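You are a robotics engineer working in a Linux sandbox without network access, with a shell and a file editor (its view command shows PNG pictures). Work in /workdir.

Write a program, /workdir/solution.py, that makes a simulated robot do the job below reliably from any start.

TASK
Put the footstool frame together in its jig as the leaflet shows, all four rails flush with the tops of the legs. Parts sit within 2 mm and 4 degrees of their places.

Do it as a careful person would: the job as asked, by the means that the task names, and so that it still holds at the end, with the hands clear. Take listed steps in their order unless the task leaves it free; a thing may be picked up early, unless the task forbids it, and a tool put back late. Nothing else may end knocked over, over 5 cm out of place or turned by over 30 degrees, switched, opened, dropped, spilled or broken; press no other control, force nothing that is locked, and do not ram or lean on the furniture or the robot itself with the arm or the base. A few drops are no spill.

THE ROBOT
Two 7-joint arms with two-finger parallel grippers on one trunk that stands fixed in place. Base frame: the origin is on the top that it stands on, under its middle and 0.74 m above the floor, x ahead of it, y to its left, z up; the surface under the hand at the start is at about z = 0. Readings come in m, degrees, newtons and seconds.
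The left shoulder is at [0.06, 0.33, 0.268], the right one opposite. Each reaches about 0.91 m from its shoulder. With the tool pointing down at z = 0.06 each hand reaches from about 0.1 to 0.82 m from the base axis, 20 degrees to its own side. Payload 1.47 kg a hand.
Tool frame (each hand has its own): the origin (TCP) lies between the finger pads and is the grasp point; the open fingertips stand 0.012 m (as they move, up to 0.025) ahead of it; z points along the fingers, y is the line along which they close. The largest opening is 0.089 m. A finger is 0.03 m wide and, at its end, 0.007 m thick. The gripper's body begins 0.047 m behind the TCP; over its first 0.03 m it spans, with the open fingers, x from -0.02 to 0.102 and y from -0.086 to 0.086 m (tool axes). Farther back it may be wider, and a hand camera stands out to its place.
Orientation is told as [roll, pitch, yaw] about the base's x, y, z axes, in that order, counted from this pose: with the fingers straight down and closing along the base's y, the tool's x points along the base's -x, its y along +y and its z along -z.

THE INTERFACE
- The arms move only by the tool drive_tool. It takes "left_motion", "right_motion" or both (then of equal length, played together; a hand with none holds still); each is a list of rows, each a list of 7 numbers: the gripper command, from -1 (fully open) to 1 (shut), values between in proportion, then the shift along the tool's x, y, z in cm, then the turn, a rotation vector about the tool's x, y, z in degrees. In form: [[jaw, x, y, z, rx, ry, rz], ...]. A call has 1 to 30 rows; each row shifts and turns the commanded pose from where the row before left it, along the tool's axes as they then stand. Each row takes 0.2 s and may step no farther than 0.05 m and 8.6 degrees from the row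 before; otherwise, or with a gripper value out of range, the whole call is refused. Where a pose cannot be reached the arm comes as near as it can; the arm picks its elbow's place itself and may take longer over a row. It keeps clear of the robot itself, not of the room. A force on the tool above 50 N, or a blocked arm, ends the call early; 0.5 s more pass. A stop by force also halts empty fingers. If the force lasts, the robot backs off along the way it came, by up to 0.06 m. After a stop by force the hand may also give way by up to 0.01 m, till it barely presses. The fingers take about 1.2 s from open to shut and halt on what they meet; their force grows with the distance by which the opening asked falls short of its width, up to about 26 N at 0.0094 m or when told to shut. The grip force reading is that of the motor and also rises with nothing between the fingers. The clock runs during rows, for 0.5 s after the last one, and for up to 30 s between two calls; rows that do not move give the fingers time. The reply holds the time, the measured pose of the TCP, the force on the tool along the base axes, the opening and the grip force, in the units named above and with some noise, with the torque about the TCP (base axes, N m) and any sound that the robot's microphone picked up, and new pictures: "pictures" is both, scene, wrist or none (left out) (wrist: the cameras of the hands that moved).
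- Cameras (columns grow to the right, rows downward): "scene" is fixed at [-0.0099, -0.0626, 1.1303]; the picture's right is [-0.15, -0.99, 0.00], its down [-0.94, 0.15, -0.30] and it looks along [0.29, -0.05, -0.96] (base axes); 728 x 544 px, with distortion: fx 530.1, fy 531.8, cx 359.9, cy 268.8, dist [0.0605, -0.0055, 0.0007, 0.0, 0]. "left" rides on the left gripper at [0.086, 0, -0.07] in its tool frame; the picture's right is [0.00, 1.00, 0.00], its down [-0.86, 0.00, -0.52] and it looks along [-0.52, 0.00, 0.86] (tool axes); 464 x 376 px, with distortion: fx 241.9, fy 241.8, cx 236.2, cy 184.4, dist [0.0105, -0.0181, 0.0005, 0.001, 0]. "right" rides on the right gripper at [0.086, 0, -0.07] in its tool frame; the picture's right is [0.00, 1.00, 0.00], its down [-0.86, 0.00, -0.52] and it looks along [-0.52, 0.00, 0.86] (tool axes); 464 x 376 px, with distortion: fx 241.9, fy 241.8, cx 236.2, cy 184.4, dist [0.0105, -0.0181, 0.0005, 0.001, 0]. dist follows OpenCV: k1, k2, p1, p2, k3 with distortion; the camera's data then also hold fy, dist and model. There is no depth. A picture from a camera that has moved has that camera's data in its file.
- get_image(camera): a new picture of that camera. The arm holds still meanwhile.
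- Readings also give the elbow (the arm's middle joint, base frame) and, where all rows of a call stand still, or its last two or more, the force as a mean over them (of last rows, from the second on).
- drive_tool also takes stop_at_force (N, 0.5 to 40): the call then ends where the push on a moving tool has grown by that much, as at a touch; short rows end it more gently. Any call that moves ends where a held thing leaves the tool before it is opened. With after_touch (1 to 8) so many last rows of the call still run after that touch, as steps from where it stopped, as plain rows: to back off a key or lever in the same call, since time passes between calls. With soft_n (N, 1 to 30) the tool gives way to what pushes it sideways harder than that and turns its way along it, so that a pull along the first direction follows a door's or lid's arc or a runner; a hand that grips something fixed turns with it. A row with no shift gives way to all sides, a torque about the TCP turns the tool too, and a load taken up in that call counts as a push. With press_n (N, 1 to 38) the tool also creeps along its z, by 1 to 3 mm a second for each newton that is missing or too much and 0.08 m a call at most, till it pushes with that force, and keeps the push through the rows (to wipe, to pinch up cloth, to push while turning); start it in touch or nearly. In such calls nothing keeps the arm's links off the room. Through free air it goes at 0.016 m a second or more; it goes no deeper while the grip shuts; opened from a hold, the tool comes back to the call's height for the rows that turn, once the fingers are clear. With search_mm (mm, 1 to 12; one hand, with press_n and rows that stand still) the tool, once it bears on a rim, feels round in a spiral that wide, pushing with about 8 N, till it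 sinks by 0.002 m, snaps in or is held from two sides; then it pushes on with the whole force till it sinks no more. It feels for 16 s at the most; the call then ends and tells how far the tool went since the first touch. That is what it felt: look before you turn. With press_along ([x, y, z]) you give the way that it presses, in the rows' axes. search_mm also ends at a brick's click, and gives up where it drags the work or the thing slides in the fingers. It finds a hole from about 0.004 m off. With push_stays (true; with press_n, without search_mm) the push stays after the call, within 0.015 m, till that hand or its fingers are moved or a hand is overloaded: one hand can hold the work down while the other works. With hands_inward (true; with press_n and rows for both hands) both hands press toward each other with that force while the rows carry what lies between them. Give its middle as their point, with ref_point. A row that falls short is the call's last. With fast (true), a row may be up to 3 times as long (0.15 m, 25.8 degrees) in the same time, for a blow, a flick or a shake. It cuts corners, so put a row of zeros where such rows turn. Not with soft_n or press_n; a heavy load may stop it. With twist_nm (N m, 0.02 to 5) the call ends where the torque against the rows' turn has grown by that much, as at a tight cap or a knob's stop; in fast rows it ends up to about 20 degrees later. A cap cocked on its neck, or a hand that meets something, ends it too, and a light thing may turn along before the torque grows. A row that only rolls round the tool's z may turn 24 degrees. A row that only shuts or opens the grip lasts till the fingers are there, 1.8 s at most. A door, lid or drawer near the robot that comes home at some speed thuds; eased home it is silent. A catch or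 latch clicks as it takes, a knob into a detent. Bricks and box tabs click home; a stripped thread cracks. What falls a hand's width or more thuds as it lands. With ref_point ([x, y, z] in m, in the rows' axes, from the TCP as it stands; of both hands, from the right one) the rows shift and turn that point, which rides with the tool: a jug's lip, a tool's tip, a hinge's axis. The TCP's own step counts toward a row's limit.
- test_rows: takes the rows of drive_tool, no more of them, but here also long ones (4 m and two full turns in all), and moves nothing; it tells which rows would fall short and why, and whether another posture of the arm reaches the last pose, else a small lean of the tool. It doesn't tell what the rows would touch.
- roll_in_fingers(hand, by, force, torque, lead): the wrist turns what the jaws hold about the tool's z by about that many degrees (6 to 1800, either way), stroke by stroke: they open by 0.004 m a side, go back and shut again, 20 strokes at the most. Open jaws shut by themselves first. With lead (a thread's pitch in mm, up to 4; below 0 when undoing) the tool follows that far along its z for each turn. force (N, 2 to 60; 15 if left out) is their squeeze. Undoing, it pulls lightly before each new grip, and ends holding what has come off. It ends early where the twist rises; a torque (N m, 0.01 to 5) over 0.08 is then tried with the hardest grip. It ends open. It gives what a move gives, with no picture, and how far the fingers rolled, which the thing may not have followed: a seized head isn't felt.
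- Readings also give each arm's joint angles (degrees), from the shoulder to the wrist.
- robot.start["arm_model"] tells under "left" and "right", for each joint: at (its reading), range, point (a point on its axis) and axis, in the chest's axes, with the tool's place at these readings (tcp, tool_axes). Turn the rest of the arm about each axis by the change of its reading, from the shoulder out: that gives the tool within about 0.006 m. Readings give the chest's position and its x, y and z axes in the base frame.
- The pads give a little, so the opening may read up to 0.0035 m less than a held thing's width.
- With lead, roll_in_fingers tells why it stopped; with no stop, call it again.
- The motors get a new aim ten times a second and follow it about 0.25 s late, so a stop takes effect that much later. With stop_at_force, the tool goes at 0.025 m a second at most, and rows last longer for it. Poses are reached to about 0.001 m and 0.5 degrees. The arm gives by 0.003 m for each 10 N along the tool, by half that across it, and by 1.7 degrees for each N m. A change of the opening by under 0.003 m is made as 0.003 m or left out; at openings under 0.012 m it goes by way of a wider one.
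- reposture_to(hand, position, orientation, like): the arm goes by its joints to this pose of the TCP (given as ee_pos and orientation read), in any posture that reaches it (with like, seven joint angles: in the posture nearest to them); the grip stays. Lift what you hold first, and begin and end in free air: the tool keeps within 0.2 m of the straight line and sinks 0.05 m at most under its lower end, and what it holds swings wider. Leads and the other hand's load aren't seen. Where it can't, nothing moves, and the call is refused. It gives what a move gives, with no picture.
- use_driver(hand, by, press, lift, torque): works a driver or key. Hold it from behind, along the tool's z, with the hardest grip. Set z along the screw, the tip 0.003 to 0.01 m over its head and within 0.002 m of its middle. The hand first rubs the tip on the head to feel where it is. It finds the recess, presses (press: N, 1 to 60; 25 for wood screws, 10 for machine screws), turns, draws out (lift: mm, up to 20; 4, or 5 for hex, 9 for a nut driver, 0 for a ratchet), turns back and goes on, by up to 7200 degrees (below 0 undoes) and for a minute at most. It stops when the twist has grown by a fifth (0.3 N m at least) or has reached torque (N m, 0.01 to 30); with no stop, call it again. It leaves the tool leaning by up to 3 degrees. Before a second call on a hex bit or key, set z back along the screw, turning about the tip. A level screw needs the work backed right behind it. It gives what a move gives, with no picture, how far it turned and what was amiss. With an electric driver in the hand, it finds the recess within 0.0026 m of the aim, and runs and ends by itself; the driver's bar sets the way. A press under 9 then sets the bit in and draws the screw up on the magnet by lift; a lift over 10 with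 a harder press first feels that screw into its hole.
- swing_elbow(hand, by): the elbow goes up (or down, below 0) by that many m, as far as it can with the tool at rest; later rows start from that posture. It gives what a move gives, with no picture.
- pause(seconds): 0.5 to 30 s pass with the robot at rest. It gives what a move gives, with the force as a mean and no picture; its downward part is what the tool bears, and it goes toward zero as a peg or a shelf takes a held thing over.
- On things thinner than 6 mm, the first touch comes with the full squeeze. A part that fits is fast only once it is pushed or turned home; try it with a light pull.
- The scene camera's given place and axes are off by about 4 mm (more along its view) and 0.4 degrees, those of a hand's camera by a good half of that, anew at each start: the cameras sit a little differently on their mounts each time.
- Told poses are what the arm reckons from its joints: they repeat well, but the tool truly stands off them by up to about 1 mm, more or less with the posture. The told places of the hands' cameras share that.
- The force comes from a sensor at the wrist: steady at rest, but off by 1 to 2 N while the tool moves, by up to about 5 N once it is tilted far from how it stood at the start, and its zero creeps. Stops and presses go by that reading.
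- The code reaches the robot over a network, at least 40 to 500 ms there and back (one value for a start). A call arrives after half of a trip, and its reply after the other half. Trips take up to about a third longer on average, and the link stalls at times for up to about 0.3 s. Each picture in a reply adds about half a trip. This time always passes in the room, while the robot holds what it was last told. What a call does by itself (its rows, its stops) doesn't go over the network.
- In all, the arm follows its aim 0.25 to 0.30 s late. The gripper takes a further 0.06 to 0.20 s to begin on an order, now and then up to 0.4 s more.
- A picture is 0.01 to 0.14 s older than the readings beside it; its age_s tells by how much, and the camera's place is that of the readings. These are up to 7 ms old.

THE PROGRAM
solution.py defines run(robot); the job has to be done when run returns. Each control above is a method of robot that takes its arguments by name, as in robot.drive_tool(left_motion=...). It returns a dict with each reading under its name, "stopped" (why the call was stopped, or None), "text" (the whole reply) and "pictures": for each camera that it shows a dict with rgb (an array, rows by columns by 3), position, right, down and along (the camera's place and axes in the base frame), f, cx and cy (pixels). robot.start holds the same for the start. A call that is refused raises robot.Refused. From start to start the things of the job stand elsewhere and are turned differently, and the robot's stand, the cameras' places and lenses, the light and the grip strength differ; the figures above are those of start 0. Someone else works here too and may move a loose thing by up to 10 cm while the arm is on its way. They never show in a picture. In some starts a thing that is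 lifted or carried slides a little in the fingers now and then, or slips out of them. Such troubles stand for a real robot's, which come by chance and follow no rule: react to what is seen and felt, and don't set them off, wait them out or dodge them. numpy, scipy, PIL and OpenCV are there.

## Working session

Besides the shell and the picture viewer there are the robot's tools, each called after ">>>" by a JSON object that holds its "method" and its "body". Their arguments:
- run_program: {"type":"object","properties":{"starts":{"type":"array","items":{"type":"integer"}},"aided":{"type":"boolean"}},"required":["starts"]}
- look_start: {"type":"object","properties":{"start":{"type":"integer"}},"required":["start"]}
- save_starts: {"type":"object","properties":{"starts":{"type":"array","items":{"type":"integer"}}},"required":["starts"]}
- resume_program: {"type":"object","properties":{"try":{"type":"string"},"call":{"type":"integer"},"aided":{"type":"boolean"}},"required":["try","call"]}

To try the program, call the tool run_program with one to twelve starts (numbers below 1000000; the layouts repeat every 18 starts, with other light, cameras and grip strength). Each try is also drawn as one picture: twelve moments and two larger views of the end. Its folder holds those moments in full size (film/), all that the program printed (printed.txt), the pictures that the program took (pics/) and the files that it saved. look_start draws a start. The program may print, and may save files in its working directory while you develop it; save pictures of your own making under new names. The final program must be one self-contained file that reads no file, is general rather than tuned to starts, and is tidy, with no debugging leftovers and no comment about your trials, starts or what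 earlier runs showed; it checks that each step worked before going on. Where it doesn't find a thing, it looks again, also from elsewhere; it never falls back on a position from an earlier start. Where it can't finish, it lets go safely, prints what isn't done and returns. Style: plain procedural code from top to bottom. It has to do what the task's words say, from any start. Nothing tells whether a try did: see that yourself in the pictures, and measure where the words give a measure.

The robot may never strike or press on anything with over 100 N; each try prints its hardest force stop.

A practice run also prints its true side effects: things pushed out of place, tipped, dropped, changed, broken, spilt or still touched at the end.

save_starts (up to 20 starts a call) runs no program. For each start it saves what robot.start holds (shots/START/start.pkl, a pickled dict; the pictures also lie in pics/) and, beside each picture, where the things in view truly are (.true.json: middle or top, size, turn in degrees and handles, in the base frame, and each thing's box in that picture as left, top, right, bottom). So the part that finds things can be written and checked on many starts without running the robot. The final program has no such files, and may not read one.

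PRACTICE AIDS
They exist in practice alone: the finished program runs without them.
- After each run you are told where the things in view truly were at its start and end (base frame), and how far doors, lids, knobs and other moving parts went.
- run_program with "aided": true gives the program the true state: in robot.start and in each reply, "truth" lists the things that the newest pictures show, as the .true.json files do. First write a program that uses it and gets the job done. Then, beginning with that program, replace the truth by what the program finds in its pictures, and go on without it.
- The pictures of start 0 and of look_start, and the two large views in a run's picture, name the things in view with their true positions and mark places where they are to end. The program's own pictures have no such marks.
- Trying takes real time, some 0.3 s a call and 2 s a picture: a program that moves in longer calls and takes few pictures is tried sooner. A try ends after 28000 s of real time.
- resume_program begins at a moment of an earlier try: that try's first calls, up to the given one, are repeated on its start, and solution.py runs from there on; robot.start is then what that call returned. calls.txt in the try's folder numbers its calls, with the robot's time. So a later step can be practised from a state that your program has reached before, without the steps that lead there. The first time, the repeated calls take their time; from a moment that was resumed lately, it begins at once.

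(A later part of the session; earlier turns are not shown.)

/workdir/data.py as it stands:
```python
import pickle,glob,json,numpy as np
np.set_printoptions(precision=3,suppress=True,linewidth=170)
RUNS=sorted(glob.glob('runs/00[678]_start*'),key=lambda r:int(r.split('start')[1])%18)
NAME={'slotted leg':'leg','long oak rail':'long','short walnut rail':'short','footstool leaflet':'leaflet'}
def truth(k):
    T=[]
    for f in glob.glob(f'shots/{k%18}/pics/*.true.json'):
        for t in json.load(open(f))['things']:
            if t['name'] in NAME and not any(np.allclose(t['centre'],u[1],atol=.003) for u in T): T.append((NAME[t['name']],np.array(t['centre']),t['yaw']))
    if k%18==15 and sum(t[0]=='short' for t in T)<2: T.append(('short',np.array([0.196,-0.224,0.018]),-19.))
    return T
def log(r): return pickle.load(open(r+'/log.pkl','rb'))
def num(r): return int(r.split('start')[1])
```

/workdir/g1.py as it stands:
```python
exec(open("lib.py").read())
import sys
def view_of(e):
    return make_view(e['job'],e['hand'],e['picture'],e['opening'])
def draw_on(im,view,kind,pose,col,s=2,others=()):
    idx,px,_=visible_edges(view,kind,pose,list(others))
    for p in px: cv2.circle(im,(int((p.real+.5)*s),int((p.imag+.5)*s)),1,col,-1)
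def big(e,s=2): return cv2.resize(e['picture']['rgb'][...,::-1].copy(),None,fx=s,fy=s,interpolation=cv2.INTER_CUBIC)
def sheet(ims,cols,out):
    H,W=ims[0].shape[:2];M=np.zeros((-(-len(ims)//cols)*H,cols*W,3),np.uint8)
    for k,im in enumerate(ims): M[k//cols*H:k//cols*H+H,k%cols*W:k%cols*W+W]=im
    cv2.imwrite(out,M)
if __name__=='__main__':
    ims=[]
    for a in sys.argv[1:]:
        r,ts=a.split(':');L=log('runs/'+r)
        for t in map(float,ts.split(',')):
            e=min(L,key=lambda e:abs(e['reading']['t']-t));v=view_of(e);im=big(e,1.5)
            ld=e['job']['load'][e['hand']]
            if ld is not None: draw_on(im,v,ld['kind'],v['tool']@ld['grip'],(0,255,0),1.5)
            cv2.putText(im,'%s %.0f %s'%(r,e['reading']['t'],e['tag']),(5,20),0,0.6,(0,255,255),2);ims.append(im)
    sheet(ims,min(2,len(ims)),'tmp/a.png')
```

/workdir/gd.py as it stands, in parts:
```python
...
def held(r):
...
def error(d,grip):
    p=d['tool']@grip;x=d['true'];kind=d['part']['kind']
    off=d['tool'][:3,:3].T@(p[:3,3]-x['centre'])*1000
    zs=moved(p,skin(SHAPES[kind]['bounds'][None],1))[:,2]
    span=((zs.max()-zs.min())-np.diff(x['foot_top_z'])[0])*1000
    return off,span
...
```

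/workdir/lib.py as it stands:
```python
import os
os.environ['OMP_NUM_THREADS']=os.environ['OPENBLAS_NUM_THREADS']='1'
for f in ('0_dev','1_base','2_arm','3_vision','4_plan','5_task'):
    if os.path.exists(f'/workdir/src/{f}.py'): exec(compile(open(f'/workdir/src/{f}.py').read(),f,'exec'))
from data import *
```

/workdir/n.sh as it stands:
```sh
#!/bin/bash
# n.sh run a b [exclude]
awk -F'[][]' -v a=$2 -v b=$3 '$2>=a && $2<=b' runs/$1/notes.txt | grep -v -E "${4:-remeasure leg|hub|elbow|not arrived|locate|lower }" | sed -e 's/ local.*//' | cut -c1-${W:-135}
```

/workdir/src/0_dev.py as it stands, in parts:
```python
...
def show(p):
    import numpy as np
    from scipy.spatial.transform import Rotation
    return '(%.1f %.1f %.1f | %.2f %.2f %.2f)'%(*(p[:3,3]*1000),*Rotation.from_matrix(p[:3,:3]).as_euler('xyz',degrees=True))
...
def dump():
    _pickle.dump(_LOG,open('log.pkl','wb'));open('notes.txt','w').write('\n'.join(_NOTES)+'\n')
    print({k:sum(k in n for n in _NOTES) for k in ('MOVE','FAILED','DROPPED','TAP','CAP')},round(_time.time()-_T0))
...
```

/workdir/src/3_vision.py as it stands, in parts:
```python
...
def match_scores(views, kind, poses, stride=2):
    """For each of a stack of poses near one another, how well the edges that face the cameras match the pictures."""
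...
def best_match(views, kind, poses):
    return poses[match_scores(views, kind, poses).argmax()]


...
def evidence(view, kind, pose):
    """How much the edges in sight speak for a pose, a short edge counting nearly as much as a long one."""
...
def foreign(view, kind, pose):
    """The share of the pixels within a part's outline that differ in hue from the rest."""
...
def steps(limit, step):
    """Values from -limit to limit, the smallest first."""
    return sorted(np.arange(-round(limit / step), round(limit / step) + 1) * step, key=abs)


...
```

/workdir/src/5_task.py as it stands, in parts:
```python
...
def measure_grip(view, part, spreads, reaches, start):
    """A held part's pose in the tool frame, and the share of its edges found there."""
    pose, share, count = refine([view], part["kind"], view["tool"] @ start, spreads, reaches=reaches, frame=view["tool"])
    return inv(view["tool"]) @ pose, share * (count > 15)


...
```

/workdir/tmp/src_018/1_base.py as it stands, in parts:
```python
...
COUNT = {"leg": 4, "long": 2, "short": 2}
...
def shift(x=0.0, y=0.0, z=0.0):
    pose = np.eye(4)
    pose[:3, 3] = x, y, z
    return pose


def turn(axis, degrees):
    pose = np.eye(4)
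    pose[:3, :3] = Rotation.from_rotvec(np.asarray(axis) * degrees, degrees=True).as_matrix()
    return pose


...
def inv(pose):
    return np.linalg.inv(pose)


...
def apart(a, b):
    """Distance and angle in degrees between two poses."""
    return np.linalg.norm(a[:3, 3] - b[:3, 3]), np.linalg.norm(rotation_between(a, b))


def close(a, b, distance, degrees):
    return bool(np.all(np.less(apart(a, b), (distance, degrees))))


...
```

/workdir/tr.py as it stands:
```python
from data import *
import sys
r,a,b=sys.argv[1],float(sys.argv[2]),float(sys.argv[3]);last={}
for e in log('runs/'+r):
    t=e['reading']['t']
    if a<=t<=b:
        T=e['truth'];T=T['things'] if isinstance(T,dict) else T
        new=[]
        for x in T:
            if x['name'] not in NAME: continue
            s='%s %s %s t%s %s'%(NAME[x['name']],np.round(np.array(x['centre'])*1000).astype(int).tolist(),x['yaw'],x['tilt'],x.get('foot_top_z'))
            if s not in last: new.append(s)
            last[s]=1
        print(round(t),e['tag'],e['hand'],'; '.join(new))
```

View /workdir/tmp/a.png

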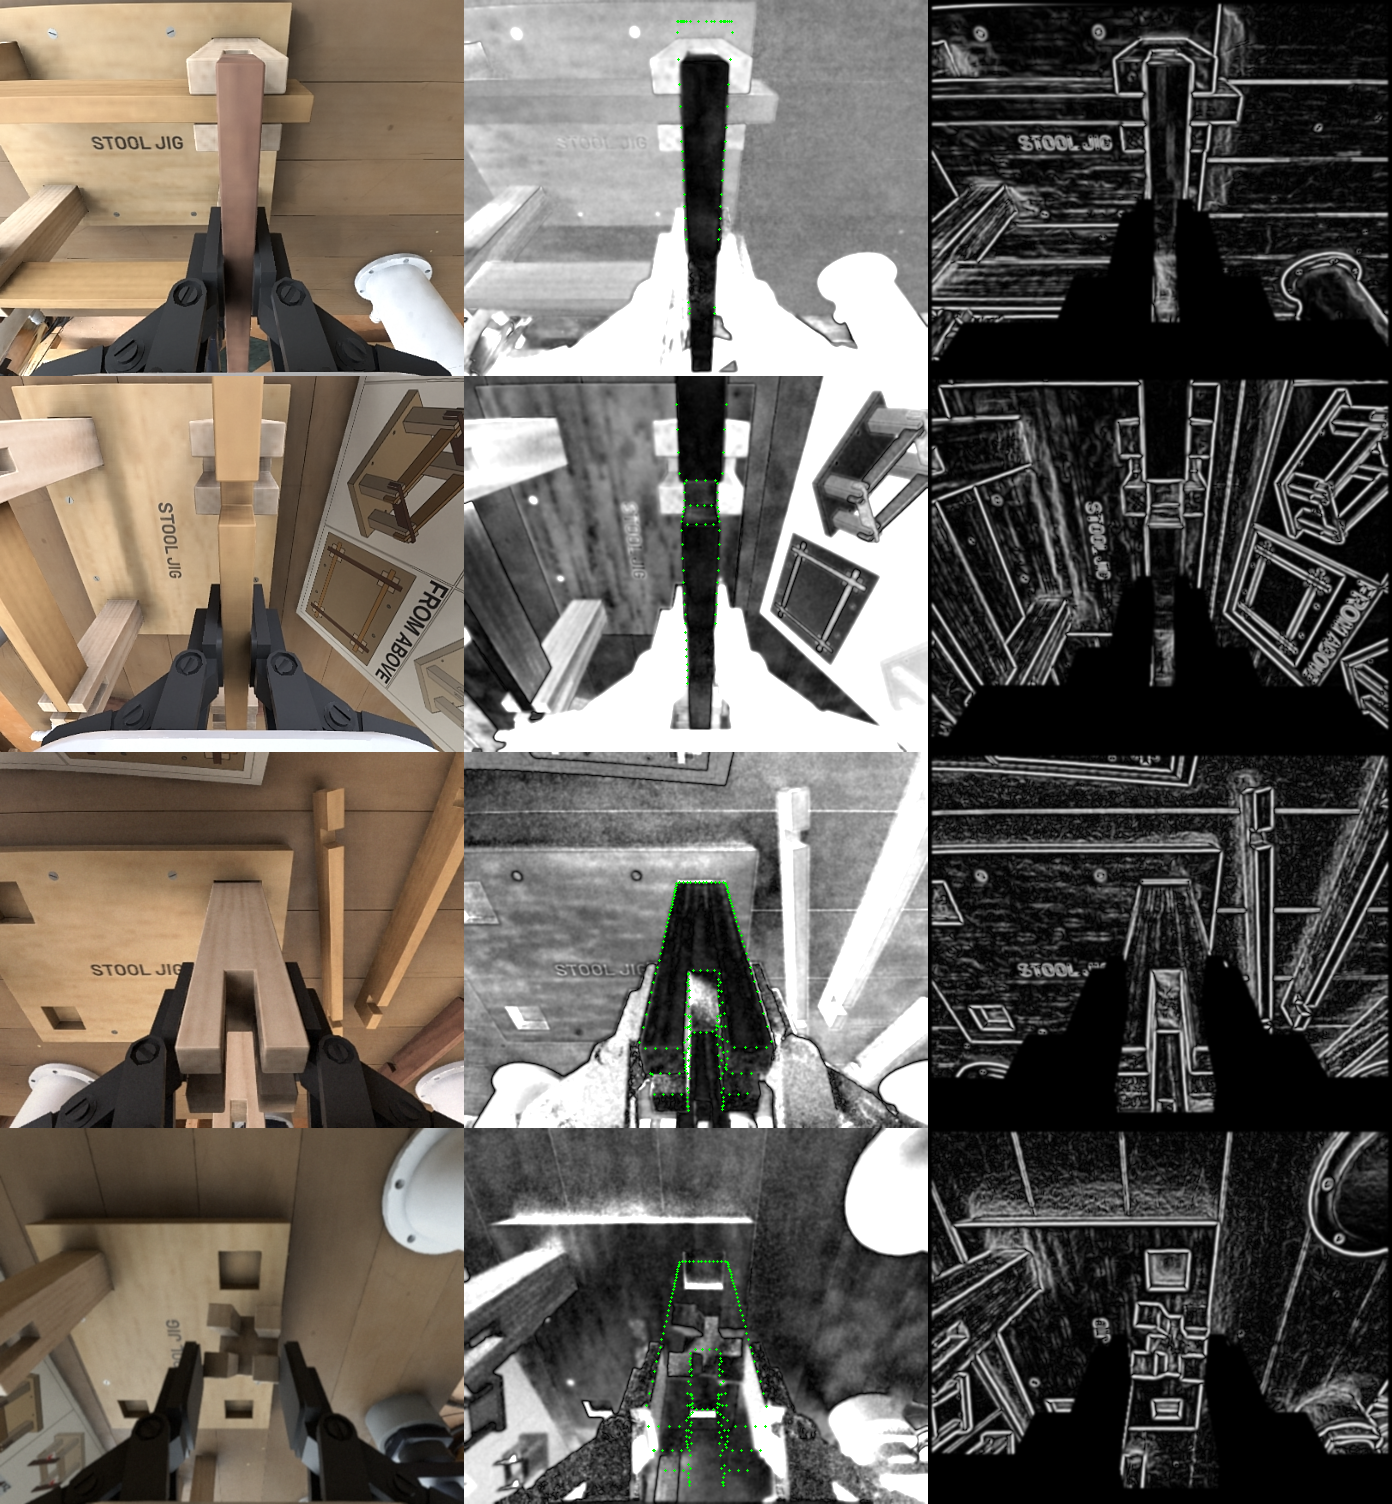

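```bash
cd /workdir; cat > h1.py <<'E'
from gd import *
import time,resource
rng=np.random.default_rng(int(sys.argv[1]))
def cands(view,part,before):
    kind=part['kind']
    slides = np.array([shift(x, 0, z) @ turn(Y, pitch) @ before for x in steps(0.024, 0.002)
                       for z in np.arange(-0.004, 0.046 if kind == "leg" else 0.03, 0.002) for pitch in {*steps(8, 2), *steps(24, 4)}])
    blurred = dict(view, edges=cv2.GaussianBlur(view["edges"], (0, 0), 2.5))
    starts, fits = [before], []
    for slide in slides[np.argsort(-match_scores([blurred], kind, view["tool"] @ slides, 1))[:300]]:
        if len(starts) < 12 and not any(close(inv(slide), inv(start), 0.003, 3) for start in starts):
            starts.append(slide)
    for start in starts:
        grip, share = measure_grip(view, part, (0.003, 0.0003, 0.003, 0.1, 2, 0.15), (5, 3, 2, 1.5), start)
        fits.append((grip,share,evidence(view, kind, view["tool"] @ grip),foreign(view,kind,view['tool']@grip),*apart(inv(grip), inv(before))))
    return fits
out=[]
for r in sys.argv[2:]:
    D=[d for d in held('runs/019_start'+r) if d['e']['tag']!='gripped']
    for k,d in enumerate(D):
        kind=d['part']['kind']
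        if d['e']['tag']=='seat' and k%2 and kind!='short': continue
        v=view_of(d['e']);t0=time.time()
        befores=[('real',d['part']['grip'])]
        if d['after'] is not None and np.linalg.norm(error(d,d['after'])[0])<3 and (d['tool']@d['after'])[2,3]>(0.19 if kind!='leg' else 0.105):
            z=rng.uniform(0,0.015);sl=shift(rng.normal(0,0.006),0,z)@turn(Y,rng.normal(0,4))
            befores.append(('made',inv(sl)@d['after']))
        for name,b in befores:
            F=cands(v,d['part'],b)
            out.append(dict(run=r,t=d['t'],tag=d['e']['tag'],kind=kind,name=name,before=b,fits=F,err=[(error(d,f[0])) for f in F],z=(d['tool']@d['part']['grip'])[2,3]))
    print(r,len(out),time.time()-t0,resource.getrusage(0).ru_maxrss/1e6,flush=True)
pickle.dump(out,open('tmp/h1_%s.pkl'%sys.argv[1],'wb'))
E
(python h1.py 0 5 14 6 201 & python h1.py 1 17 198 199 207 213; wait)
```

```text
17 43 0.78934645652771 0.149992
5 46 0.6738696098327637 0.203084
198 101 0.7743492126464844 0.218136
14 97 0.7883358001708984 0.206368
199 157 0.8493754863739014 0.218136
6 147 0.5295960903167725 0.206368
207 195 0.5082967281341553 0.218136
201 204 0.8195152282714844 0.213488
213 267 0.7613170146942139 0.218136
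```

```bash
cd /workdir; cat > h2.py <<'E'
exec(open('lib.py').read())
import sys
D=sum((pickle.load(open('tmp/h1_%d.pkl'%k,'rb')) for k in (0,1)),[])
def bad(d,i):
    off,span=d['err'][i]
    return max(abs(off[0])/2.0,abs(off[2])/3.0,abs(span)/(6 if d['kind']!='leg' else 2.5))
def pick(d,we,wf,wc,ws,wa=0.004):
    return int(np.argmax([f[1]+we*f[2]-wf*f[3]-wc*f[4]-wa*f[5]+ws*(i==0) for i,f in enumerate(d['fits'])]))
for w in [(0.025,0,2,0.04),(0.025,1,2,0.04),(0.025,2,2,0.04),(0.025,4,2,0.04),(0.025,2,2,0.08),(0.025,2,2,0.12),(0.04,2,2,0.08),(0.06,2,2,0.08),(0.06,3,4,0.12),(0.04,2,4,0.08),(0.015,2,2,0.08),(0.04,2,2,0.08,0.012),(0.06,2,2,0.12,0.012)]:
    s=''
    for kind in COUNT:
      for name in('real','made'):
        S=[d for d in D if d['kind']==kind and d['name']==name and min(bad(d,i) for i in range(len(d['fits'])))<1]
        b=np.array([bad(d,pick(d,*w)) for d in S]);s+=' %s/%s %d,%d/%d'%(kind,name,(b>1).sum(),(b>2).sum(),len(S))
    print(w,s)
print('no good candidate')
for d in D:
    b=[bad(d,i) for i in range(len(d['fits']))]
    if min(b)>=1:
        i=pick(d,0.04,2,2,0.08);print(d['run'],round(d['t']),d['tag'],d['kind'],d['name'],round(min(b),1),d['err'][i][0].round(1),round(d['err'][i][1],1),np.round(d['fits'][i][1:],3))
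E
python h2.py
```

```text
(0.025, 0, 2, 0.04)  leg/real 10,0/104 leg/made 3,0/76 long/real 9,0/47 long/made 7,1/19 short/real 17,2/140 short/made 9,4/29
(0.025, 1, 2, 0.04)  leg/real 10,0/104 leg/made 3,0/76 long/real 9,0/47 long/made 7,1/19 short/real 16,1/140 short/made 7,1/29
(0.025, 2, 2, 0.04)  leg/real 10,0/104 leg/made 3,0/76 long/real 9,0/47 long/made 7,1/19 short/real 16,1/140 short/made 6,0/29
(0.025, 4, 2, 0.04)  leg/real 10,0/104 leg/made 3,0/76 long/real 9,0/47 long/made 7,1/19 short/real 16,1/140 short/made 6,0/29
(0.025, 2, 2, 0.08)  leg/real 10,0/104 leg/made 3,0/76 long/real 9,0/47 long/made 7,1/19 short/real 10,1/140 short/made 6,0/29
(0.025, 2, 2, 0.12)  leg/real 10,0/104 leg/made 3,0/76 long/real 9,0/47 long/made 6,1/19 short/real 6,0/140 short/made 7,0/29
(0.04, 2, 2, 0.08)  leg/real 10,0/104 leg/made 3,0/76 long/real 9,0/47 long/made 7,1/19 short/real 10,1/140 short/made 8,0/29
(0.06, 2, 2, 0.08)  leg/real 10,0/104 leg/made 4,0/76 long/real 9,0/47 long/made 6,1/19 short/real 10,1/140 short/made 8,0/29
(0.06, 3, 4, 0.12)  leg/real 10,0/104 leg/made 4,0/76 long/real 9,0/47 long/made 6,1/19 short/real 7,0/140 short/made 8,0/29
(0.04, 2, 4, 0.08)  leg/real 10,0/104 leg/made 3,0/76 long/real 9,0/47 long/made 7,1/19 short/real 10,1/140 short/made 7,0/29
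(0.015, 2, 2, 0.08)  leg/real 10,0/104 leg/made 3,0/76 long/real 9,0/47 long/made 7,1/19 short/real 10,1/140 short/made 6,0/29
(0.04, 2, 2, 0.08, 0.012)  leg/real 10,0/104 leg/made 3,0/76 long/real 9,0/47 long/made 7,1/19 short/real 11,1/140 short/made 7,0/29
(0.06, 2, 2, 0.12, 0.012)  leg/real 10,0/104 leg/made 4,0/76 long/real 9,0/47 long/made 6,1/19 short/real 6,0/140 short/made 9,1/29
no good candidate
5 1228 brought long made 4.8 [ -0.5   0.3 -29. ] 74.5 [ 0.44   3.812  0.003  0.006 15.369]
5 1590 brought long real 2.8 [ 1.2  0.3 -5.1] -16.7 [0.61  2.808 0.002 0.002 0.489]
5 1598 seat long real 2.5 [ 0.8  0.3 -4.8] -14.9 [0.567 2.709 0.001 0.001 0.292]
14 568 brought long real 1.4 [0.6 0.3 4.2] 8.2 [0.989 4.497 0.001 0.004 5.613]
14 578 seat long real 1.2 [0.2 1.  3.4] -7.3 [0.977 5.37  0.    0.    0.161]
14 590 seat long real 1.2 [0.6 0.8 3.5] -6.4 [0.947 5.441 0.    0.    0.135]
14 1113 seat short real 1.1 [-1.1  1.3  3.2] -0.6 [0.88  5.128 0.005 0.    0.207]
14 1197 seat short real 1.2 [-0.4  1.1  3.5] -0.8 [0.858 5.093 0.002 0.001 0.063]
14 1204 seat short real 1.6 [-1.2  1.   4.9] -0.3 [0.869 5.244 0.004 0.    0.067]
6 169 seat leg real 1.2 [-2.6 -0.1  1.4] 0.1 [ 0.929 15.845  0.067  0.     0.127]
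6 169 seat leg made 1.3 [-2.6 -0.1  1.5] 0.2 [ 0.94  16.052  0.066  0.012  2.483]
6 443 brought long made 3.5 [-3.1 -0.4 -6.5] 24.2 [0.824 4.57  0.004 0.012 2.609]
6 446 seat long made 1.8 [-2.1 -0.3 -2.7] 10.6 [0.834 5.023 0.009 0.008 4.549]
6 516 seat long made 3.7 [ -2.7   0.  -14.9] 45.3 [0.763 6.329 0.015 0.008 4.419]
6 595 brought short real 1.7 [-0.7  0.4 -5.2] 2.0 [0.513 0.689 0.095 0.005 0.885]
6 727 brought short real 1.1 [-2.3 -0.2  0.4] 1.0 [0.839 3.581 0.001 0.001 0.243]
6 730 seat short real 1.1 [-2.2 -0.2  0.6] 0.7 [0.839 3.66  0.001 0.    0.154]
6 735 seat short real 1.3 [-2.6  0.2  0.5] 0.8 [0.877 3.829 0.001 0.    0.184]
6 756 seat short real 1.3 [-2.7  0.7  1.6] 0.6 [0.896 3.949 0.001 0.    0.115]
201 734 seat short real 1.1 [-0.4  0.2  3.2] 4.1 [0.794 3.981 0.006 0.    0.219]
201 753 seat short real 1.3 [-0.3  1.1  3.9] -0.3 [0.857 4.789 0.001 0.    0.151]
201 770 seat short real 1.2 [-0.3  0.4  3.5] -1.5 [0.87  4.848 0.001 0.    0.518]
201 789 empty short real 3.5 [ 6.5  0.7 10.4] -3.9 [0.809 2.844 0.118 0.007 3.155]
201 799 brought short real 12.6 [-5.4  0.1 28.9] 76.7 [ 0.177 -0.432  0.049  0.012 24.031]
201 806 brought short real 12.4 [-6.5  0.5 35.3] 74.5 [ 0.175 -0.529  0.305  0.015 23.872]
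201 814 brought short real 11.4 [-5.8  0.3 29.3] 75.4 [ 0.188 -0.36   0.038  0.012 24.031]
201 821 brought short real 12.4 [-7.1  0.4 35.5] 74.2 [ 0.141 -0.68   0.313  0.015 23.868]
17 569 brought long real 1.0 [-0.7  0.3  3.1] 3.3 [0.93  5.848 0.034 0.018 3.488]
17 658 seat short real 1.1 [-1.2  0.6  3.7] -3.5 [0.901 3.983 0.01  0.    0.029]
198 852 brought long real 1.1 [0.2 0.5 3.2] 6.7 [0.785 5.117 0.005 0.001 1.51 ]
198 855 seat long real 1.4 [0.3 0.6 3.8] 8.2 [0.806 5.151 0.004 0.    0.321]
198 866 seat long real 1.5 [0.6 0.2 4.6] -5.1 [0.973 5.654 0.008 0.    0.142]
198 929 brought long made 2.3 [-1.8  0.7 -2.4] 13.8 [0.798 4.084 0.016 0.004 0.285]
198 932 seat long made 1.2 [-1.7  0.8  0.5] 7.2 [0.782 4.061 0.013 0.002 1.146]
207 282 brought leg real 1.2 [-2.7 -0.4  1.6] 0.1 [ 0.93  17.974  0.011  0.     0.181]
207 290 seat leg real 1.2 [-2.4 -0.4  1.1] -0.9 [ 0.897 17.82   0.012  0.     0.105]
207 290 seat leg made 1.1 [-2.5 -0.4  1.2] -0.8 [ 0.897 17.947  0.012  0.011  4.587]
207 468 brought long real 1.2 [-0.9 -0.8  3.5] 2.1 [0.911 5.568 0.    0.001 0.768]
207 468 brought long made 1.1 [-1.  -0.8  3.3] 1.0 [0.93  5.673 0.    0.016 1.83 ]
207 475 seat long real 1.0 [-1.3 -0.3  3.1] 0.8 [0.921 5.433 0.    0.001 0.697]
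207 558 seat short real 1.3 [-2.7  0.2  4.6] -1.9 [0.898 5.296 0.004 0.    0.022]
207 564 seat short real 1.4 [-2.8  0.2  3.3] -2.0 [0.868 5.507 0.003 0.    0.106]
207 608 brought short real 1.1 [-2.2 -0.7  1.2] 1.1 [0.808 3.806 0.001 0.    0.279]
207 608 brought short made 1.1 [-2.2 -0.7  1.1] 1.1 [0.828 3.806 0.001 0.01  1.707]
207 610 seat short real 1.1 [-2.2 -0.6  1.3] 1.0 [0.82  3.895 0.001 0.    0.226]
207 610 seat short made 1.1 [-3.1 -0.6 -2.4] 11.5 [0.893 2.847 0.001 0.006 8.431]
207 614 seat short real 1.1 [-2.2 -0.8  1.9] -0.5 [0.823 4.158 0.009 0.    0.042]
207 620 seat short real 1.3 [-2.6 -0.2  1.8] -0.7 [0.772 3.755 0.007 0.    0.099]
207 627 seat short real 1.5 [-3.  -0.6  2. ] 1.0 [0.825 3.195 0.002 0.    0.14 ]
207 633 seat short real 1.2 [-2.4 -0.2  1.7] 1.2 [0.775 2.969 0.    0.    0.123]
207 637 seat short real 1.1 [-3.  -0.1 -2.7] -10.1 [0.75  3.306 0.006 0.001 0.248]
213 875 brought short real 1.1 [-2.2  0.4  1. ] 0.5 [0.937 3.599 0.015 0.    0.153]
213 875 brought short made 1.1 [-2.2  0.4  0.8] 0.9 [0.937 3.588 0.015 0.016 1.421]
213 877 seat short real 1.1 [-2.1  0.4  1.2] 0.2 [0.962 3.634 0.013 0.    0.08 ]
213 877 seat short made 1.1 [-2.1  0.4  1. ] 0.7 [0.962 3.617 0.013 0.008 2.896]
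213 900 seat short real 1.0 [-2.1  0.8  2.3] -0.9 [0.864 3.499 0.004 0.001 0.156]
```

```bash
cd /workdir; ./n.sh 019_start5 1540 1680 | head -50; python tr.py 019_start5 1540 1640 | cut -c1-200; python g1.py 019_start5:1590,1598 019_start14:568,578
```

```text
[1557] recheck short (0.1 -0.2 -0.0 | -0.01 -0.01 0.16) 0.84 108
[1557] recheck long (0.6 -0.0 -0.2 | 0.02 -0.04 -0.06) 0.92 130
[1564] recheck long (-0.3 -0.2 -0.4 | 0.04 0.05 -0.10) 0.9 80
[1568] gripped 0.012 27.8 (-40.4 0.4 13.5 | -179.73 -0.10 0.20) 0.95 [-1.  -0.5 -0.3]
[1590] grip (0.1 -0.0 -1.6 | -0.00 0.49 0.02) 0.61
[1593] grip (0.1 -0.0 -0.2 | -0.00 0.01 -0.00) 0.59
[1593] line up (-0.4 0.7 68.7 | -0.30 -0.69 0.12) target (74.9 0.1 144.0 | 0.02 -0.03 89.96)
[1598] grip (-0.2 0.1 0.6 | 0.00 0.28 0.09) 0.57
[1598] remeasure long (-74.6 1.3 144.8 | -0.12 0.04 -89.50) 0.7 60
[1598] line up (0.3 -0.3 41.6 | -0.08 0.31 -0.09) target (75.0 -0.0 144.0 | 0.02 -0.03 89.94)
[1602]    there (-0.0 0.1 -0.2 | 0.02 0.31 -0.09)
[1605] TAP long 0.036 0 0.0 [ 0.1  -0.05]
[1606] grip (-0.2 0.0 0.4 | 0.00 -0.25 0.07) 0.56
[1606] line up (0.0 0.1 32.5 | 0.02 0.31 -0.12) target (75.0 -0.0 144.0 | 0.02 -0.03 89.94)
[1613]    there (-0.6 0.0 1.5 | 0.22 0.51 -0.22)
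[1618] remeasure long (-75.1 0.5 145.0 | -0.13 0.02 -89.58) 1.0 15
[1618] remeasure long (75.1 -0.3 144.0 | 0.02 -0.03 89.99) 0.82 38
[1618] true up [-0.   -0.27 -0.  ]
[1622] remeasure long (-75.1 3.8 145.0 | -0.13 0.03 -89.58) 1.0 15
[1622] remeasure long (75.0 -0.9 144.0 | 0.03 -0.02 90.13) 0.77 38
[1622] true up [-0.   -0.86 -0.  ]
[1627] remeasure long (-75.0 4.0 144.9 | -0.13 0.03 -89.57) 1.0 15
[1627] remeasure long (75.2 -0.2 143.9 | 0.03 -0.01 90.09) 0.81 39
[1637] remeasure long (75.3 0.2 144.0 | 0.04 0.05 89.91) 0.91 103
[1637] home? long 0.3 0.1 [0.   0.25 0.  ]
[1637] MOVE right short (373.0 -481.2 18.3 | -0.00 -0.01 -65.01) (28.0 -0.0 12.9 | 180.00 0.00 -0.00) 5.6 0.032 []
[1652] recheck short (-1.0 -0.5 0.0 | 0.00 -0.01 -0.24) 0.85 106
[1659] recheck short (-0.4 0.0 -0.1 | -0.02 0.01 -0.18) 0.78 84
[1663] gripped 0.012 28.2 (-28.7 0.5 13.0 | 179.94 0.18 0.20) 0.83 [-1.2 -1.  -0.6]
[1680] grip (-0.2 0.1 0.5 | -0.00 0.30 0.05) 0.81
1557 above right leg [255, -255, 87] 90.0 t0 [0.012, 0.162]; leg [255, -45, 87] -180.0 t0 [0.012, 0.162]; leg [405, -45, 87] 180.0 t0 [0.012, 0.162]; leg [405, -255, 87] 180.0 t0 [0.012, 0.162]; long 
1564 around right 
1568 gripped right 
1590 brought right long [405, -151, 206] 90.0 t4 [0.178, 0.234]
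1593 seat right 
1598 seat right leg [406, -255, 87] 180.0 t0 [0.012, 0.162]; long [406, -150, 179] 90.0 t3 [0.154, 0.205]
1606 seat right long [406, -150, 170] 90.0 t3 [0.144, 0.196]
1618 seated right long [405, -150, 144] 90.0 t0 [0.126, 0.162]
1622 seated right long [405, -150, 144] 90.0 t0 [0.126, 0.163]
1627 seated right long [405, -150, 145] 90.0 t0 [0.126, 0.163]
1637 seated right 
```

View /workdir/tmp/a.png

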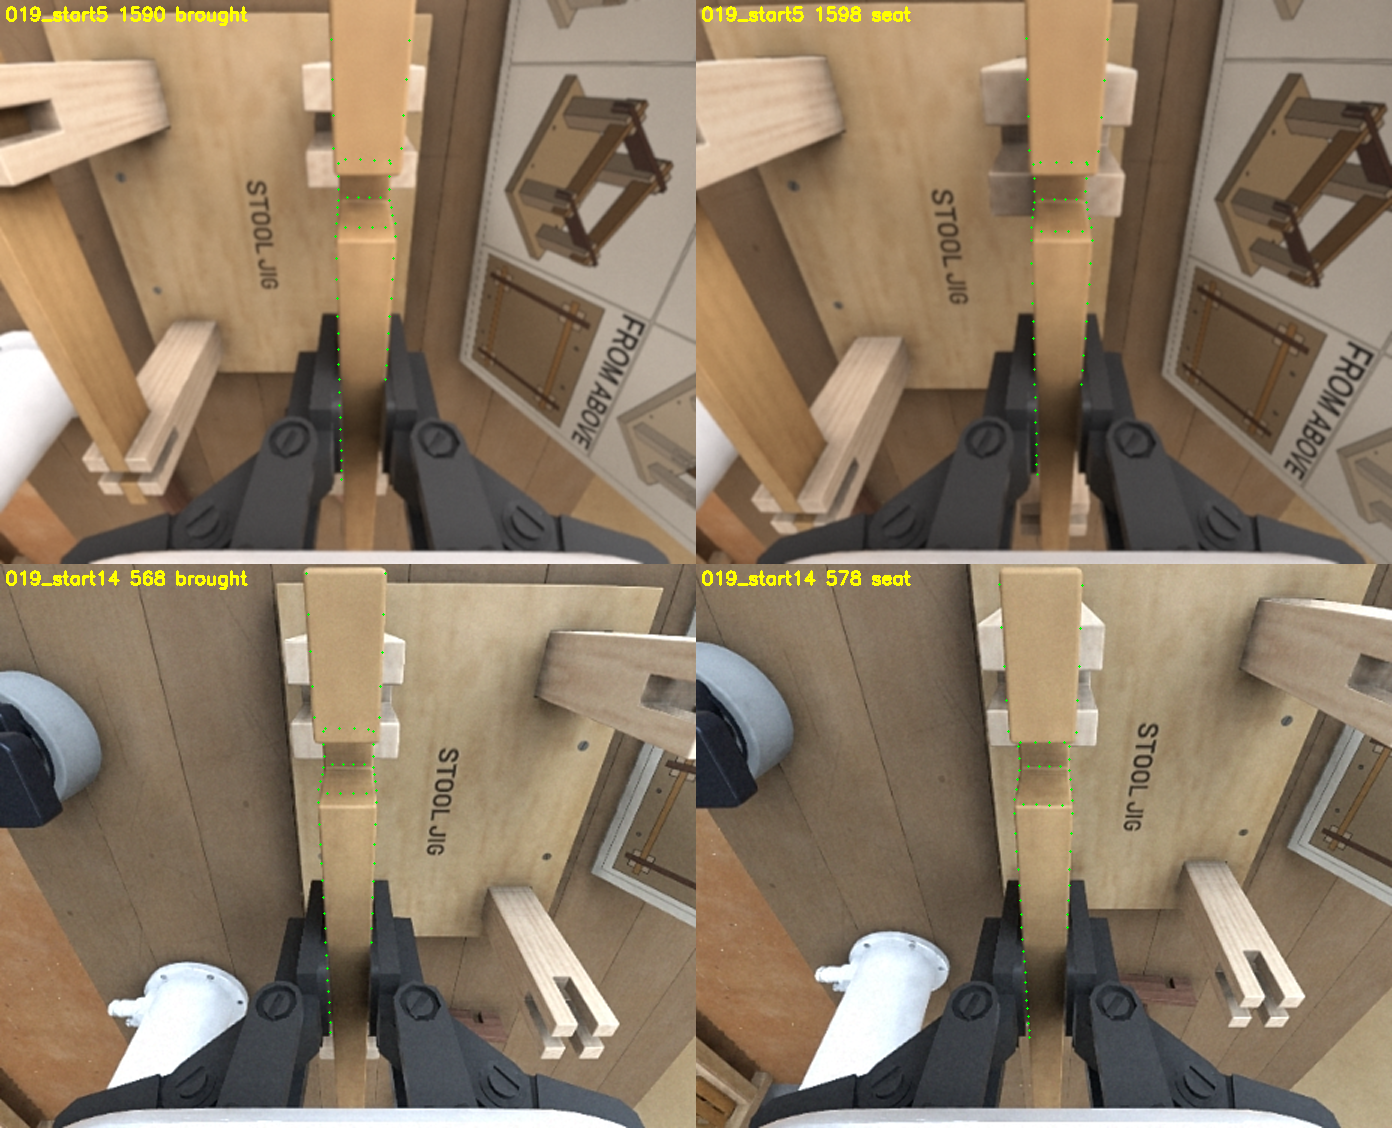

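```bash
cd /workdir; cat > h3.py <<'E'
from gd import *
d=min(held('runs/019_start5'),key=lambda d:abs(d['t']-1590));v=view_of(d['e']);part=d['part'];before=part['grip'];kind='long'
G=[(x,z,p) for x in steps(0.024,0.002) for z in np.arange(-0.004,0.03,0.002) for p in {*steps(8, 2), *steps(24, 4)}]
slides=np.array([shift(x,0,z)@turn(Y,p)@before for x,z,p in G])
E=np.array([[*error(d,s)[0],error(d,s)[1]] for s in slides[::1]])
good=np.nonzero((abs(E[:,0])<2)&(abs(E[:,2])<2)&(abs(E[:,3])<6))[0]
for bl in (2.5,1.5,0.5):
    b=dict(v,edges=cv2.GaussianBlur(v['edges'],(0,0),bl));sc=match_scores([b],kind,v['tool']@slides,1);rank=np.argsort(np.argsort(-sc))
    print(bl,[(np.round(G[i],3).tolist(),rank[i],round(sc[i],2)) for i in good]);print('  top',[(np.round(G[i],3).tolist(),round(sc[i],2)) for i in np.argsort(-sc)[:6]])
for i in good:
    g,s=measure_grip(v,part,(0.003,0.0003,0.003,0.1,2,0.15),(5,3,2,1.5),slides[i]);print(np.round(G[i],3),show(g@inv(before)),round(s,2),round(evidence(v,kind,v['tool']@g),2),error(d,g))
E
python h3.py
```

```text
2.5 [([0.0, 0.006, -4.0], np.int64(3568), np.float64(3.21)), ([0.0, 0.008, -4.0], np.int64(3482), np.float64(3.25)), ([-0.002, 0.0, 4.0], np.int64(1851), np.float64(4.28)), ([-0.002, 0.002, 4.0], np.int64(676), np.float64(5.59)), ([-0.002, 0.006, -4.0], np.int64(2677), np.float64(3.7)), ([-0.002, 0.008, -4.0], np.int64(3329), np.float64(3.34)), ([-0.004, 0.0, 4.0], np.int64(2945), np.float64(3.55)), ([-0.004, 0.002, 4.0], np.int64(2352), np.float64(3.89))]
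  top [([-0.006, 0.026, 24.0], np.float64(8.97)), ([-0.006, 0.028, 24.0], np.float64(8.9)), ([-0.008, 0.026, 20.0], np.float64(8.7)), ([-0.008, 0.024, 20.0], np.float64(8.69)), ([-0.01, 0.02, 24.0], np.float64(8.65)), ([-0.006, 0.024, 24.0], np.float64(8.65))]
1.5 [([0.0, 0.006, -4.0], np.int64(3117), np.float64(3.97)), ([0.0, 0.008, -4.0], np.int64(3210), np.float64(3.91)), ([-0.002, 0.0, 4.0], np.int64(1893), np.float64(4.93)), ([-0.002, 0.002, 4.0], np.int64(490), np.float64(6.92)), ([-0.002, 0.006, -4.0], np.int64(2458), np.float64(4.4)), ([-0.002, 0.008, -4.0], np.int64(3286), np.float64(3.86)), ([-0.004, 0.0, 4.0], np.int64(2247), np.float64(4.58)), ([-0.004, 0.002, 4.0], np.int64(1667), np.float64(5.16))]
  top [([-0.006, 0.026, 24.0], np.float64(10.71)), ([-0.006, 0.028, 24.0], np.float64(10.63)), ([-0.008, 0.024, 20.0], np.float64(10.58)), ([-0.008, 0.026, 20.0], np.float64(10.53)), ([0.002, 0.028, 20.0], np.float64(10.47)), ([-0.004, 0.02, 24.0], np.float64(10.25))]
0.5 [([0.0, 0.006, -4.0], np.int64(2593), np.float64(4.73)), ([0.0, 0.008, -4.0], np.int64(2817), np.float64(4.53)), ([-0.002, 0.0, 4.0], np.int64(1904), np.float64(5.4)), ([-0.002, 0.002, 4.0], np.int64(353), np.float64(8.05)), ([-0.002, 0.006, -4.0], np.int64(2451), np.float64(4.85)), ([-0.002, 0.008, -4.0], np.int64(3168), np.float64(4.26)), ([-0.004, 0.0, 4.0], np.int64(1852), np.float64(5.47)), ([-0.004, 0.002, 4.0], np.int64(1159), np.float64(6.35))]
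  top [([0.002, 0.028, 20.0], np.float64(12.29)), ([-0.008, 0.024, 20.0], np.float64(12.13)), ([-0.006, 0.026, 24.0], np.float64(11.94)), ([-0.008, 0.026, 20.0], np.float64(11.87)), ([-0.006, 0.028, 24.0], np.float64(11.76)), ([0.004, 0.02, 20.0], np.float64(11.74))]
[ 0.     0.006 -4.   ] (2.0 0.2 1.2 | -0.00 -2.19 0.03) 0.29 0.57 (array([ 2.55 ,  0.522, -4.188]), np.float64(-10.48556534000314))
[ 0.     0.008 -4.   ] (3.2 0.2 7.0 | -0.00 -0.52 -0.01) 0.42 2.0 (array([4.058, 0.537, 2.786]), np.float64(-18.46536931728446))
[-0.002  0.     4.   ] (-1.7 -0.0 0.3 | -0.00 3.11 0.00) 0.69 3.7 (array([ 0.081,  0.325, -1.413]), np.float64(-4.179332392220431))
[-0.002  0.002  4.   ] (-1.5 0.1 2.1 | 0.00 3.44 -0.00) 0.78 4.75 (array([0.331, 0.467, 0.618]), np.float64(-2.6371060477946298))
[-0.002  0.006 -4.   ] (-1.0 0.2 0.8 | -0.00 -2.11 0.04) 0.52 2.41 (array([-0.524,  0.523, -4.544]), np.float64(-10.887926009281207))
[-0.002  0.008 -4.   ] (-1.7 0.2 3.0 | -0.00 -1.46 0.04) 0.42 2.37 (array([-1.038,  0.514, -1.929]), np.float64(-13.977786007658171))
[-0.004  0.     4.   ] (-4.2 0.2 2.1 | 0.00 3.23 -0.01) 0.52 0.3 (array([-2.343,  0.521,  0.486]), np.float64(-3.629050579846554))
[-0.004  0.002  4.   ] (-4.2 0.2 2.4 | 0.00 3.34 0.00) 0.51 0.23 (array([-2.354,  0.529,  0.899]), np.float64(-3.0874046985811257))
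```

```bash
cd /workdir; python - <<'E'
s=open('h1.py').read()
a=s.index("    slides = np");b=s.index("    for start in starts:")
s=s[:a]+'''    blurred = dict(view, edges=cv2.GaussianBlur(view["edges"], (0, 0), 1.5))
    slides = np.array([shift(x, 0, z) for x in steps(0.024, 0.0015) for z in np.arange(-0.004, 0.046 if kind == "leg" else 0.03, 0.0015)])
    starts, fits = [before] + [inv(view["tool"]) @ best_match([blurred], kind, view["tool"] @ slides @ turn(Y, pitch) @ before) for pitch in {*steps(10, 2), *steps(24, 4)}], []
'''+s[b:]
open('h1.py','w').write(s)
E
(python h1.py 0 5 14 6 201 & python h1.py 1 17 198 199 207 213; wait) | tail -2; python h2.py | grep -v "seat short real\|seat leg"
```

```text
201 204 0.4881596565246582 0.213652
213 267 0.4401695728302002 0.216392
(0.025, 0, 2, 0.04)  leg/real 10,0/105 leg/made 6,0/78 long/real 16,0/53 long/made 11,1/24 short/real 20,2/143 short/made 7,3/28
(0.025, 1, 2, 0.04)  leg/real 10,0/105 leg/made 5,0/78 long/real 16,0/53 long/made 11,1/24 short/real 19,0/143 short/made 5,0/28
(0.025, 2, 2, 0.04)  leg/real 10,0/105 leg/made 5,0/78 long/real 16,0/53 long/made 11,1/24 short/real 19,0/143 short/made 5,0/28
(0.025, 4, 2, 0.04)  leg/real 9,0/105 leg/made 5,0/78 long/real 16,0/53 long/made 11,2/24 short/real 19,0/143 short/made 5,0/28
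(0.025, 2, 2, 0.08)  leg/real 10,0/105 leg/made 5,0/78 long/real 14,0/53 long/made 12,2/24 short/real 14,0/143 short/made 6,0/28
(0.025, 2, 2, 0.12)  leg/real 10,0/105 leg/made 5,0/78 long/real 13,0/53 long/made 11,1/24 short/real 12,0/143 short/made 6,0/28
(0.04, 2, 2, 0.08)  leg/real 10,0/105 leg/made 5,0/78 long/real 14,0/53 long/made 13,1/24 short/real 14,0/143 short/made 5,0/28
(0.06, 2, 2, 0.08)  leg/real 10,0/105 leg/made 5,0/78 long/real 16,0/53 long/made 12,1/24 short/real 13,0/143 short/made 4,0/28
(0.06, 3, 4, 0.12)  leg/real 10,0/105 leg/made 5,0/78 long/real 13,0/53 long/made 11,3/24 short/real 12,0/143 short/made 6,0/28
(0.04, 2, 4, 0.08)  leg/real 10,0/105 leg/made 5,0/78 long/real 14,0/53 long/made 12,2/24 short/real 14,0/143 short/made 5,0/28
(0.015, 2, 2, 0.08)  leg/real 10,0/105 leg/made 5,0/78 long/real 14,0/53 long/made 12,2/24 short/real 13,0/143 short/made 6,0/28
(0.04, 2, 2, 0.08, 0.012)  leg/real 10,0/105 leg/made 5,0/78 long/real 13,0/53 long/made 12,2/24 short/real 14,0/143 short/made 6,0/28
(0.06, 2, 2, 0.12, 0.012)  leg/real 10,0/105 leg/made 5,0/78 long/real 13,0/53 long/made 11,2/24 short/real 12,0/143 short/made 6,0/28
no good candidate
6 160 brought leg real 1.0 [-2.6  0.4  1.4] 0.1 [ 0.895 15.807  0.079  0.     0.152]
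6 595 brought short real 1.5 [-4.5  0.1  7. ] 9.9 [0.489 1.325 0.014 0.009 3.002]
6 727 brought short real 1.1 [-2.3 -0.2  0.4] 1.0 [0.839 3.581 0.001 0.001 0.243]
6 727 brought short made 1.1 [-2.3 -0.2  1.3] 0.8 [0.878 3.824 0.001 0.016 0.113]
201 515 seat long made 1.1 [ 0.   0.4 -4. ] 12.2 [0.844 4.6   0.001 0.009 2.893]
201 789 empty short real 1.9 [-1.   0.9  5.8] -1.0 [0.903 4.846 0.001 0.012 3.932]
201 799 brought short real 10.8 [ 8.   0.1 45.2] 2.1 [0.382 1.136 0.131 0.008 2.514]
201 806 brought short real 10.3 [-4.3  0.2 35.4] 28.9 [ 0.194  1.235  0.363  0.023 10.35 ]
201 814 brought short real 12.6 [ 6.2  0.3 49.9] 2.4 [0.379 0.976 0.128 0.013 2.972]
201 821 brought short real 10.3 [-5.1  0.2 37.2] 29.7 [ 0.207 -0.014  0.375  0.023 10.489]
17 569 brought long real 1.1 [-0.7  0.3  3.3] 3.6 [0.943 5.852 0.034 0.018 3.553]
198 852 brought long real 1.1 [0.2 0.5 3.2] 6.7 [0.785 5.117 0.005 0.001 1.51 ]
198 855 seat long real 1.4 [0.3 0.6 3.8] 8.2 [0.806 5.151 0.004 0.    0.321]
198 866 seat long real 1.0 [0.6 0.2 4.6] -5.1 [0.973 5.654 0.008 0.    0.142]
207 468 brought long made 1.0 [-1.  -0.8  3.1] 0.7 [0.929 5.688 0.    0.015 1.891]
207 475 seat long real 1.0 [-1.3 -0.3  3.1] 0.8 [0.921 5.433 0.    0.001 0.697]
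207 608 brought short real 1.1 [-2.2 -0.7  1.2] 1.1 [0.808 3.806 0.001 0.    0.279]
207 608 brought short made 1.1 [-2.2 -0.7  1.4] 0.8 [0.792 3.882 0.001 0.01  1.798]
207 610 seat short made 1.1 [-3.2 -0.6 -2.6] 11.9 [0.893 2.944 0.001 0.007 8.327]
213 875 brought short real 1.1 [-2.2  0.4  1. ] 0.5 [0.937 3.599 0.015 0.    0.153]
213 875 brought short made 1.1 [-2.2  0.4  0.2] 1.5 [0.924 3.485 0.015 0.015 1.27 ]
213 877 seat short made 1.1 [-2.1  0.4  0.3] 1.4 [0.949 3.508 0.013 0.008 2.696]
```

```bash
cd /workdir; ./n.sh 019_start6 570 740 | head -50; python tr.py 019_start6 570 620 | cut -c1-200; python g1.py 019_start6:595,599
```

```text
[574] recheck short (0.9 0.6 0.1 | -0.01 -0.01 -0.10) 0.29 107
[574] recheck short (1.7 -0.7 0.1 | -0.00 -0.01 -0.34) 0.79 116
[580] recheck short (-0.0 -0.3 0.3 | -0.02 -0.09 0.15) 0.78 118
[583] gripped 0.0119 23.9 (-23.2 0.2 22.9 | 179.86 14.96 -0.42) 0.41 [ 0.1 -1.7  1.5]
[595] grip (0.2 0.6 -4.6 | 0.02 -0.87 0.16) 0.51
[597] grip (-0.1 0.6 3.8 | 0.02 0.73 0.15) 0.77
[597] remeasure long (75.5 -0.3 144.0 | -0.03 0.00 -90.07) 0.83 62
[597] line up (-0.9 0.3 64.5 | -0.05 0.14 -0.50) target (0.4 104.9 144.0 | 0.04 -0.01 0.30)
[602] grip (-0.0 0.0 0.3 | 0.01 0.12 0.08) 0.79
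[602] remeasure long (75.3 -0.1 143.9 | -0.07 -0.03 -90.19) 0.86 57
[602] line up (0.4 -0.2 42.6 | -0.08 0.09 -0.11) target (0.3 104.9 144.0 | 0.04 -0.01 0.30)
[605]    there (0.8 -0.2 0.1 | 0.01 0.09 0.37)
[607] TAP short 0.036 0 0.3 [ 1.   -0.14]
[609] grip (-0.0 0.0 1.1 | -0.00 0.22 -0.05) 0.82
[609] line up (0.5 0.4 33.1 | 0.00 0.31 0.04) target (0.3 104.3 144.0 | 0.04 -0.02 0.51)
[612]    there (0.2 -0.2 -0.4 | 0.20 -0.19 -0.01)
[615] TAP short 0.018 0 -0.2 [ 0.3  -0.02]
[616] grip (-0.0 0.0 1.1 | -0.00 0.17 -0.03) 0.87
[616] line up (-0.3 0.3 16.9 | 0.10 2.03 -0.09) target (0.3 104.3 144.0 | 0.04 -0.02 0.51)
[619]    there (0.1 0.1 0.6 | -0.28 0.23 -0.09)
[622] TAP short 0.011999999999999999 0 1.1 [ 3.8  -0.29]
[624] grip (0.0 0.0 0.8 | -0.00 0.10 0.01) 0.86
[624] line up (-0.7 -0.4 18.0 | -0.29 2.46 -0.08) target (0.3 104.3 144.0 | 0.04 -0.02 0.51)
[627]    there (0.0 -0.6 -0.1 | -0.01 -0.13 0.24)
[630] TAP short 0.011999999999999999 1 2.4 [ 3.7  -0.33]
[632] grip (0.1 0.1 0.9 | -0.00 -0.22 -0.00) 0.86
[632] line up (-0.2 -0.4 17.4 | 0.01 2.09 0.16) target (0.3 104.3 144.0 | 0.04 -0.02 0.51)
[635]    there (-0.4 0.3 0.1 | 0.00 -0.10 0.16)
[638] TAP short 0.011999999999999999 2 2.1 [ 3.8  -0.27]
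[640] grip (0.0 0.0 0.8 | -0.00 -0.21 -0.00) 0.89
[640] line up (-0.2 -0.0 16.8 | 0.01 2.21 0.15) target (0.3 104.3 144.0 | 0.04 -0.02 0.51)
[644]    there (-0.2 -0.6 0.3 | 0.00 -0.08 0.15)
[646] TAP short 0.011999999999999999 3 1.1 [ 3.1  -0.27]
[648] grip (0.0 0.0 0.7 | -0.00 -0.25 0.01) 0.84
[648] line up (-0.2 0.6 17.8 | -0.08 2.05 -0.03) target (0.3 104.3 144.0 | 0.04 -0.02 0.51)
[652]    there (0.5 -0.1 -0.1 | 0.01 -0.14 -0.06)
[654] TAP short 0.011999999999999999 4 2.0 [ 2.8  -0.22]
[656] grip (0.0 0.0 0.7 | -0.00 -0.20 -0.01) 0.86
[656] line up (-0.5 -0.2 17.1 | 0.02 2.08 0.05) target (0.3 104.3 144.0 | 0.04 -0.02 0.51)
[660]    there (-0.4 -0.3 0.0 | 0.01 -0.11 0.05)
[662] TAP short 0.011999999999999999 5 1.9 [ 2.9  -0.23]
[664] grip (0.0 0.0 0.6 | -0.00 -0.17 -0.01) 0.89
[664] line up (0.5 -0.7 17.8 | 0.01 2.23 0.05) target (0.3 104.3 144.0 | 0.04 -0.02 0.51)
[668]    there (0.1 -0.1 0.5 | 0.02 -0.16 -0.05)
[670] TAP short 0.011999999999999999 6 1.0 [ 1.8  -0.13]
[671] grip (0.0 0.0 0.5 | -0.00 -0.22 0.00) 0.89
[671] line up (-0.1 0.8 13.1 | -0.08 2.49 -0.14) target (0.3 104.3 144.0 | 0.04 -0.02 0.51)
[675]    there (-0.3 0.2 -0.0 | 0.21 -0.11 -0.12)
[687] remeasure long (75.4 -0.4 143.9 | -0.11 -0.03 -89.98) 0.91 76
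[687] remeasure short (0.4 104.7 144.0 | 0.03 0.02 0.15) 0.89 74
574 above left leg [405, 155, 87] 180.0 t0 [0.012, 0.162]; leg [255, 155, 87] 90.0 t0 [0.012, 0.162]; leg [405, -55, 87] 0.0 t0 [0.012, 0.162]; leg [255, -55, 87] 0.0 t0 [0.012, 0.162]; long [256, 50,
580 around left 
583 gripped left short [227, -251, 18] -4.0 t1 [0.0, 0.036]
595 brought left short [330, 155, 208] 0.0 t0 [0.19, 0.227]
597 seat left 
602 seat left short [331, 155, 187] 0.0 t0 [0.168, 0.205]
609 seat left leg [405, 156, 87] 180.0 t0 [0.012, 0.162]; leg [255, 154, 87] 90.0 t0 [0.012, 0.162]; long [255, 50, 144] -90.0 t0 [0.126, 0.162]; short [331, 155, 177] 1.0 t0 [0.158, 0.196]
616 seat left leg [405, 155, 87] -180.0 t0 [0.012, 0.162]; short [330, 155, 161] 1.0 t2 [0.139, 0.183]; long [405, 50, 144] 90.0 t0 [0.126, 0.162]
```

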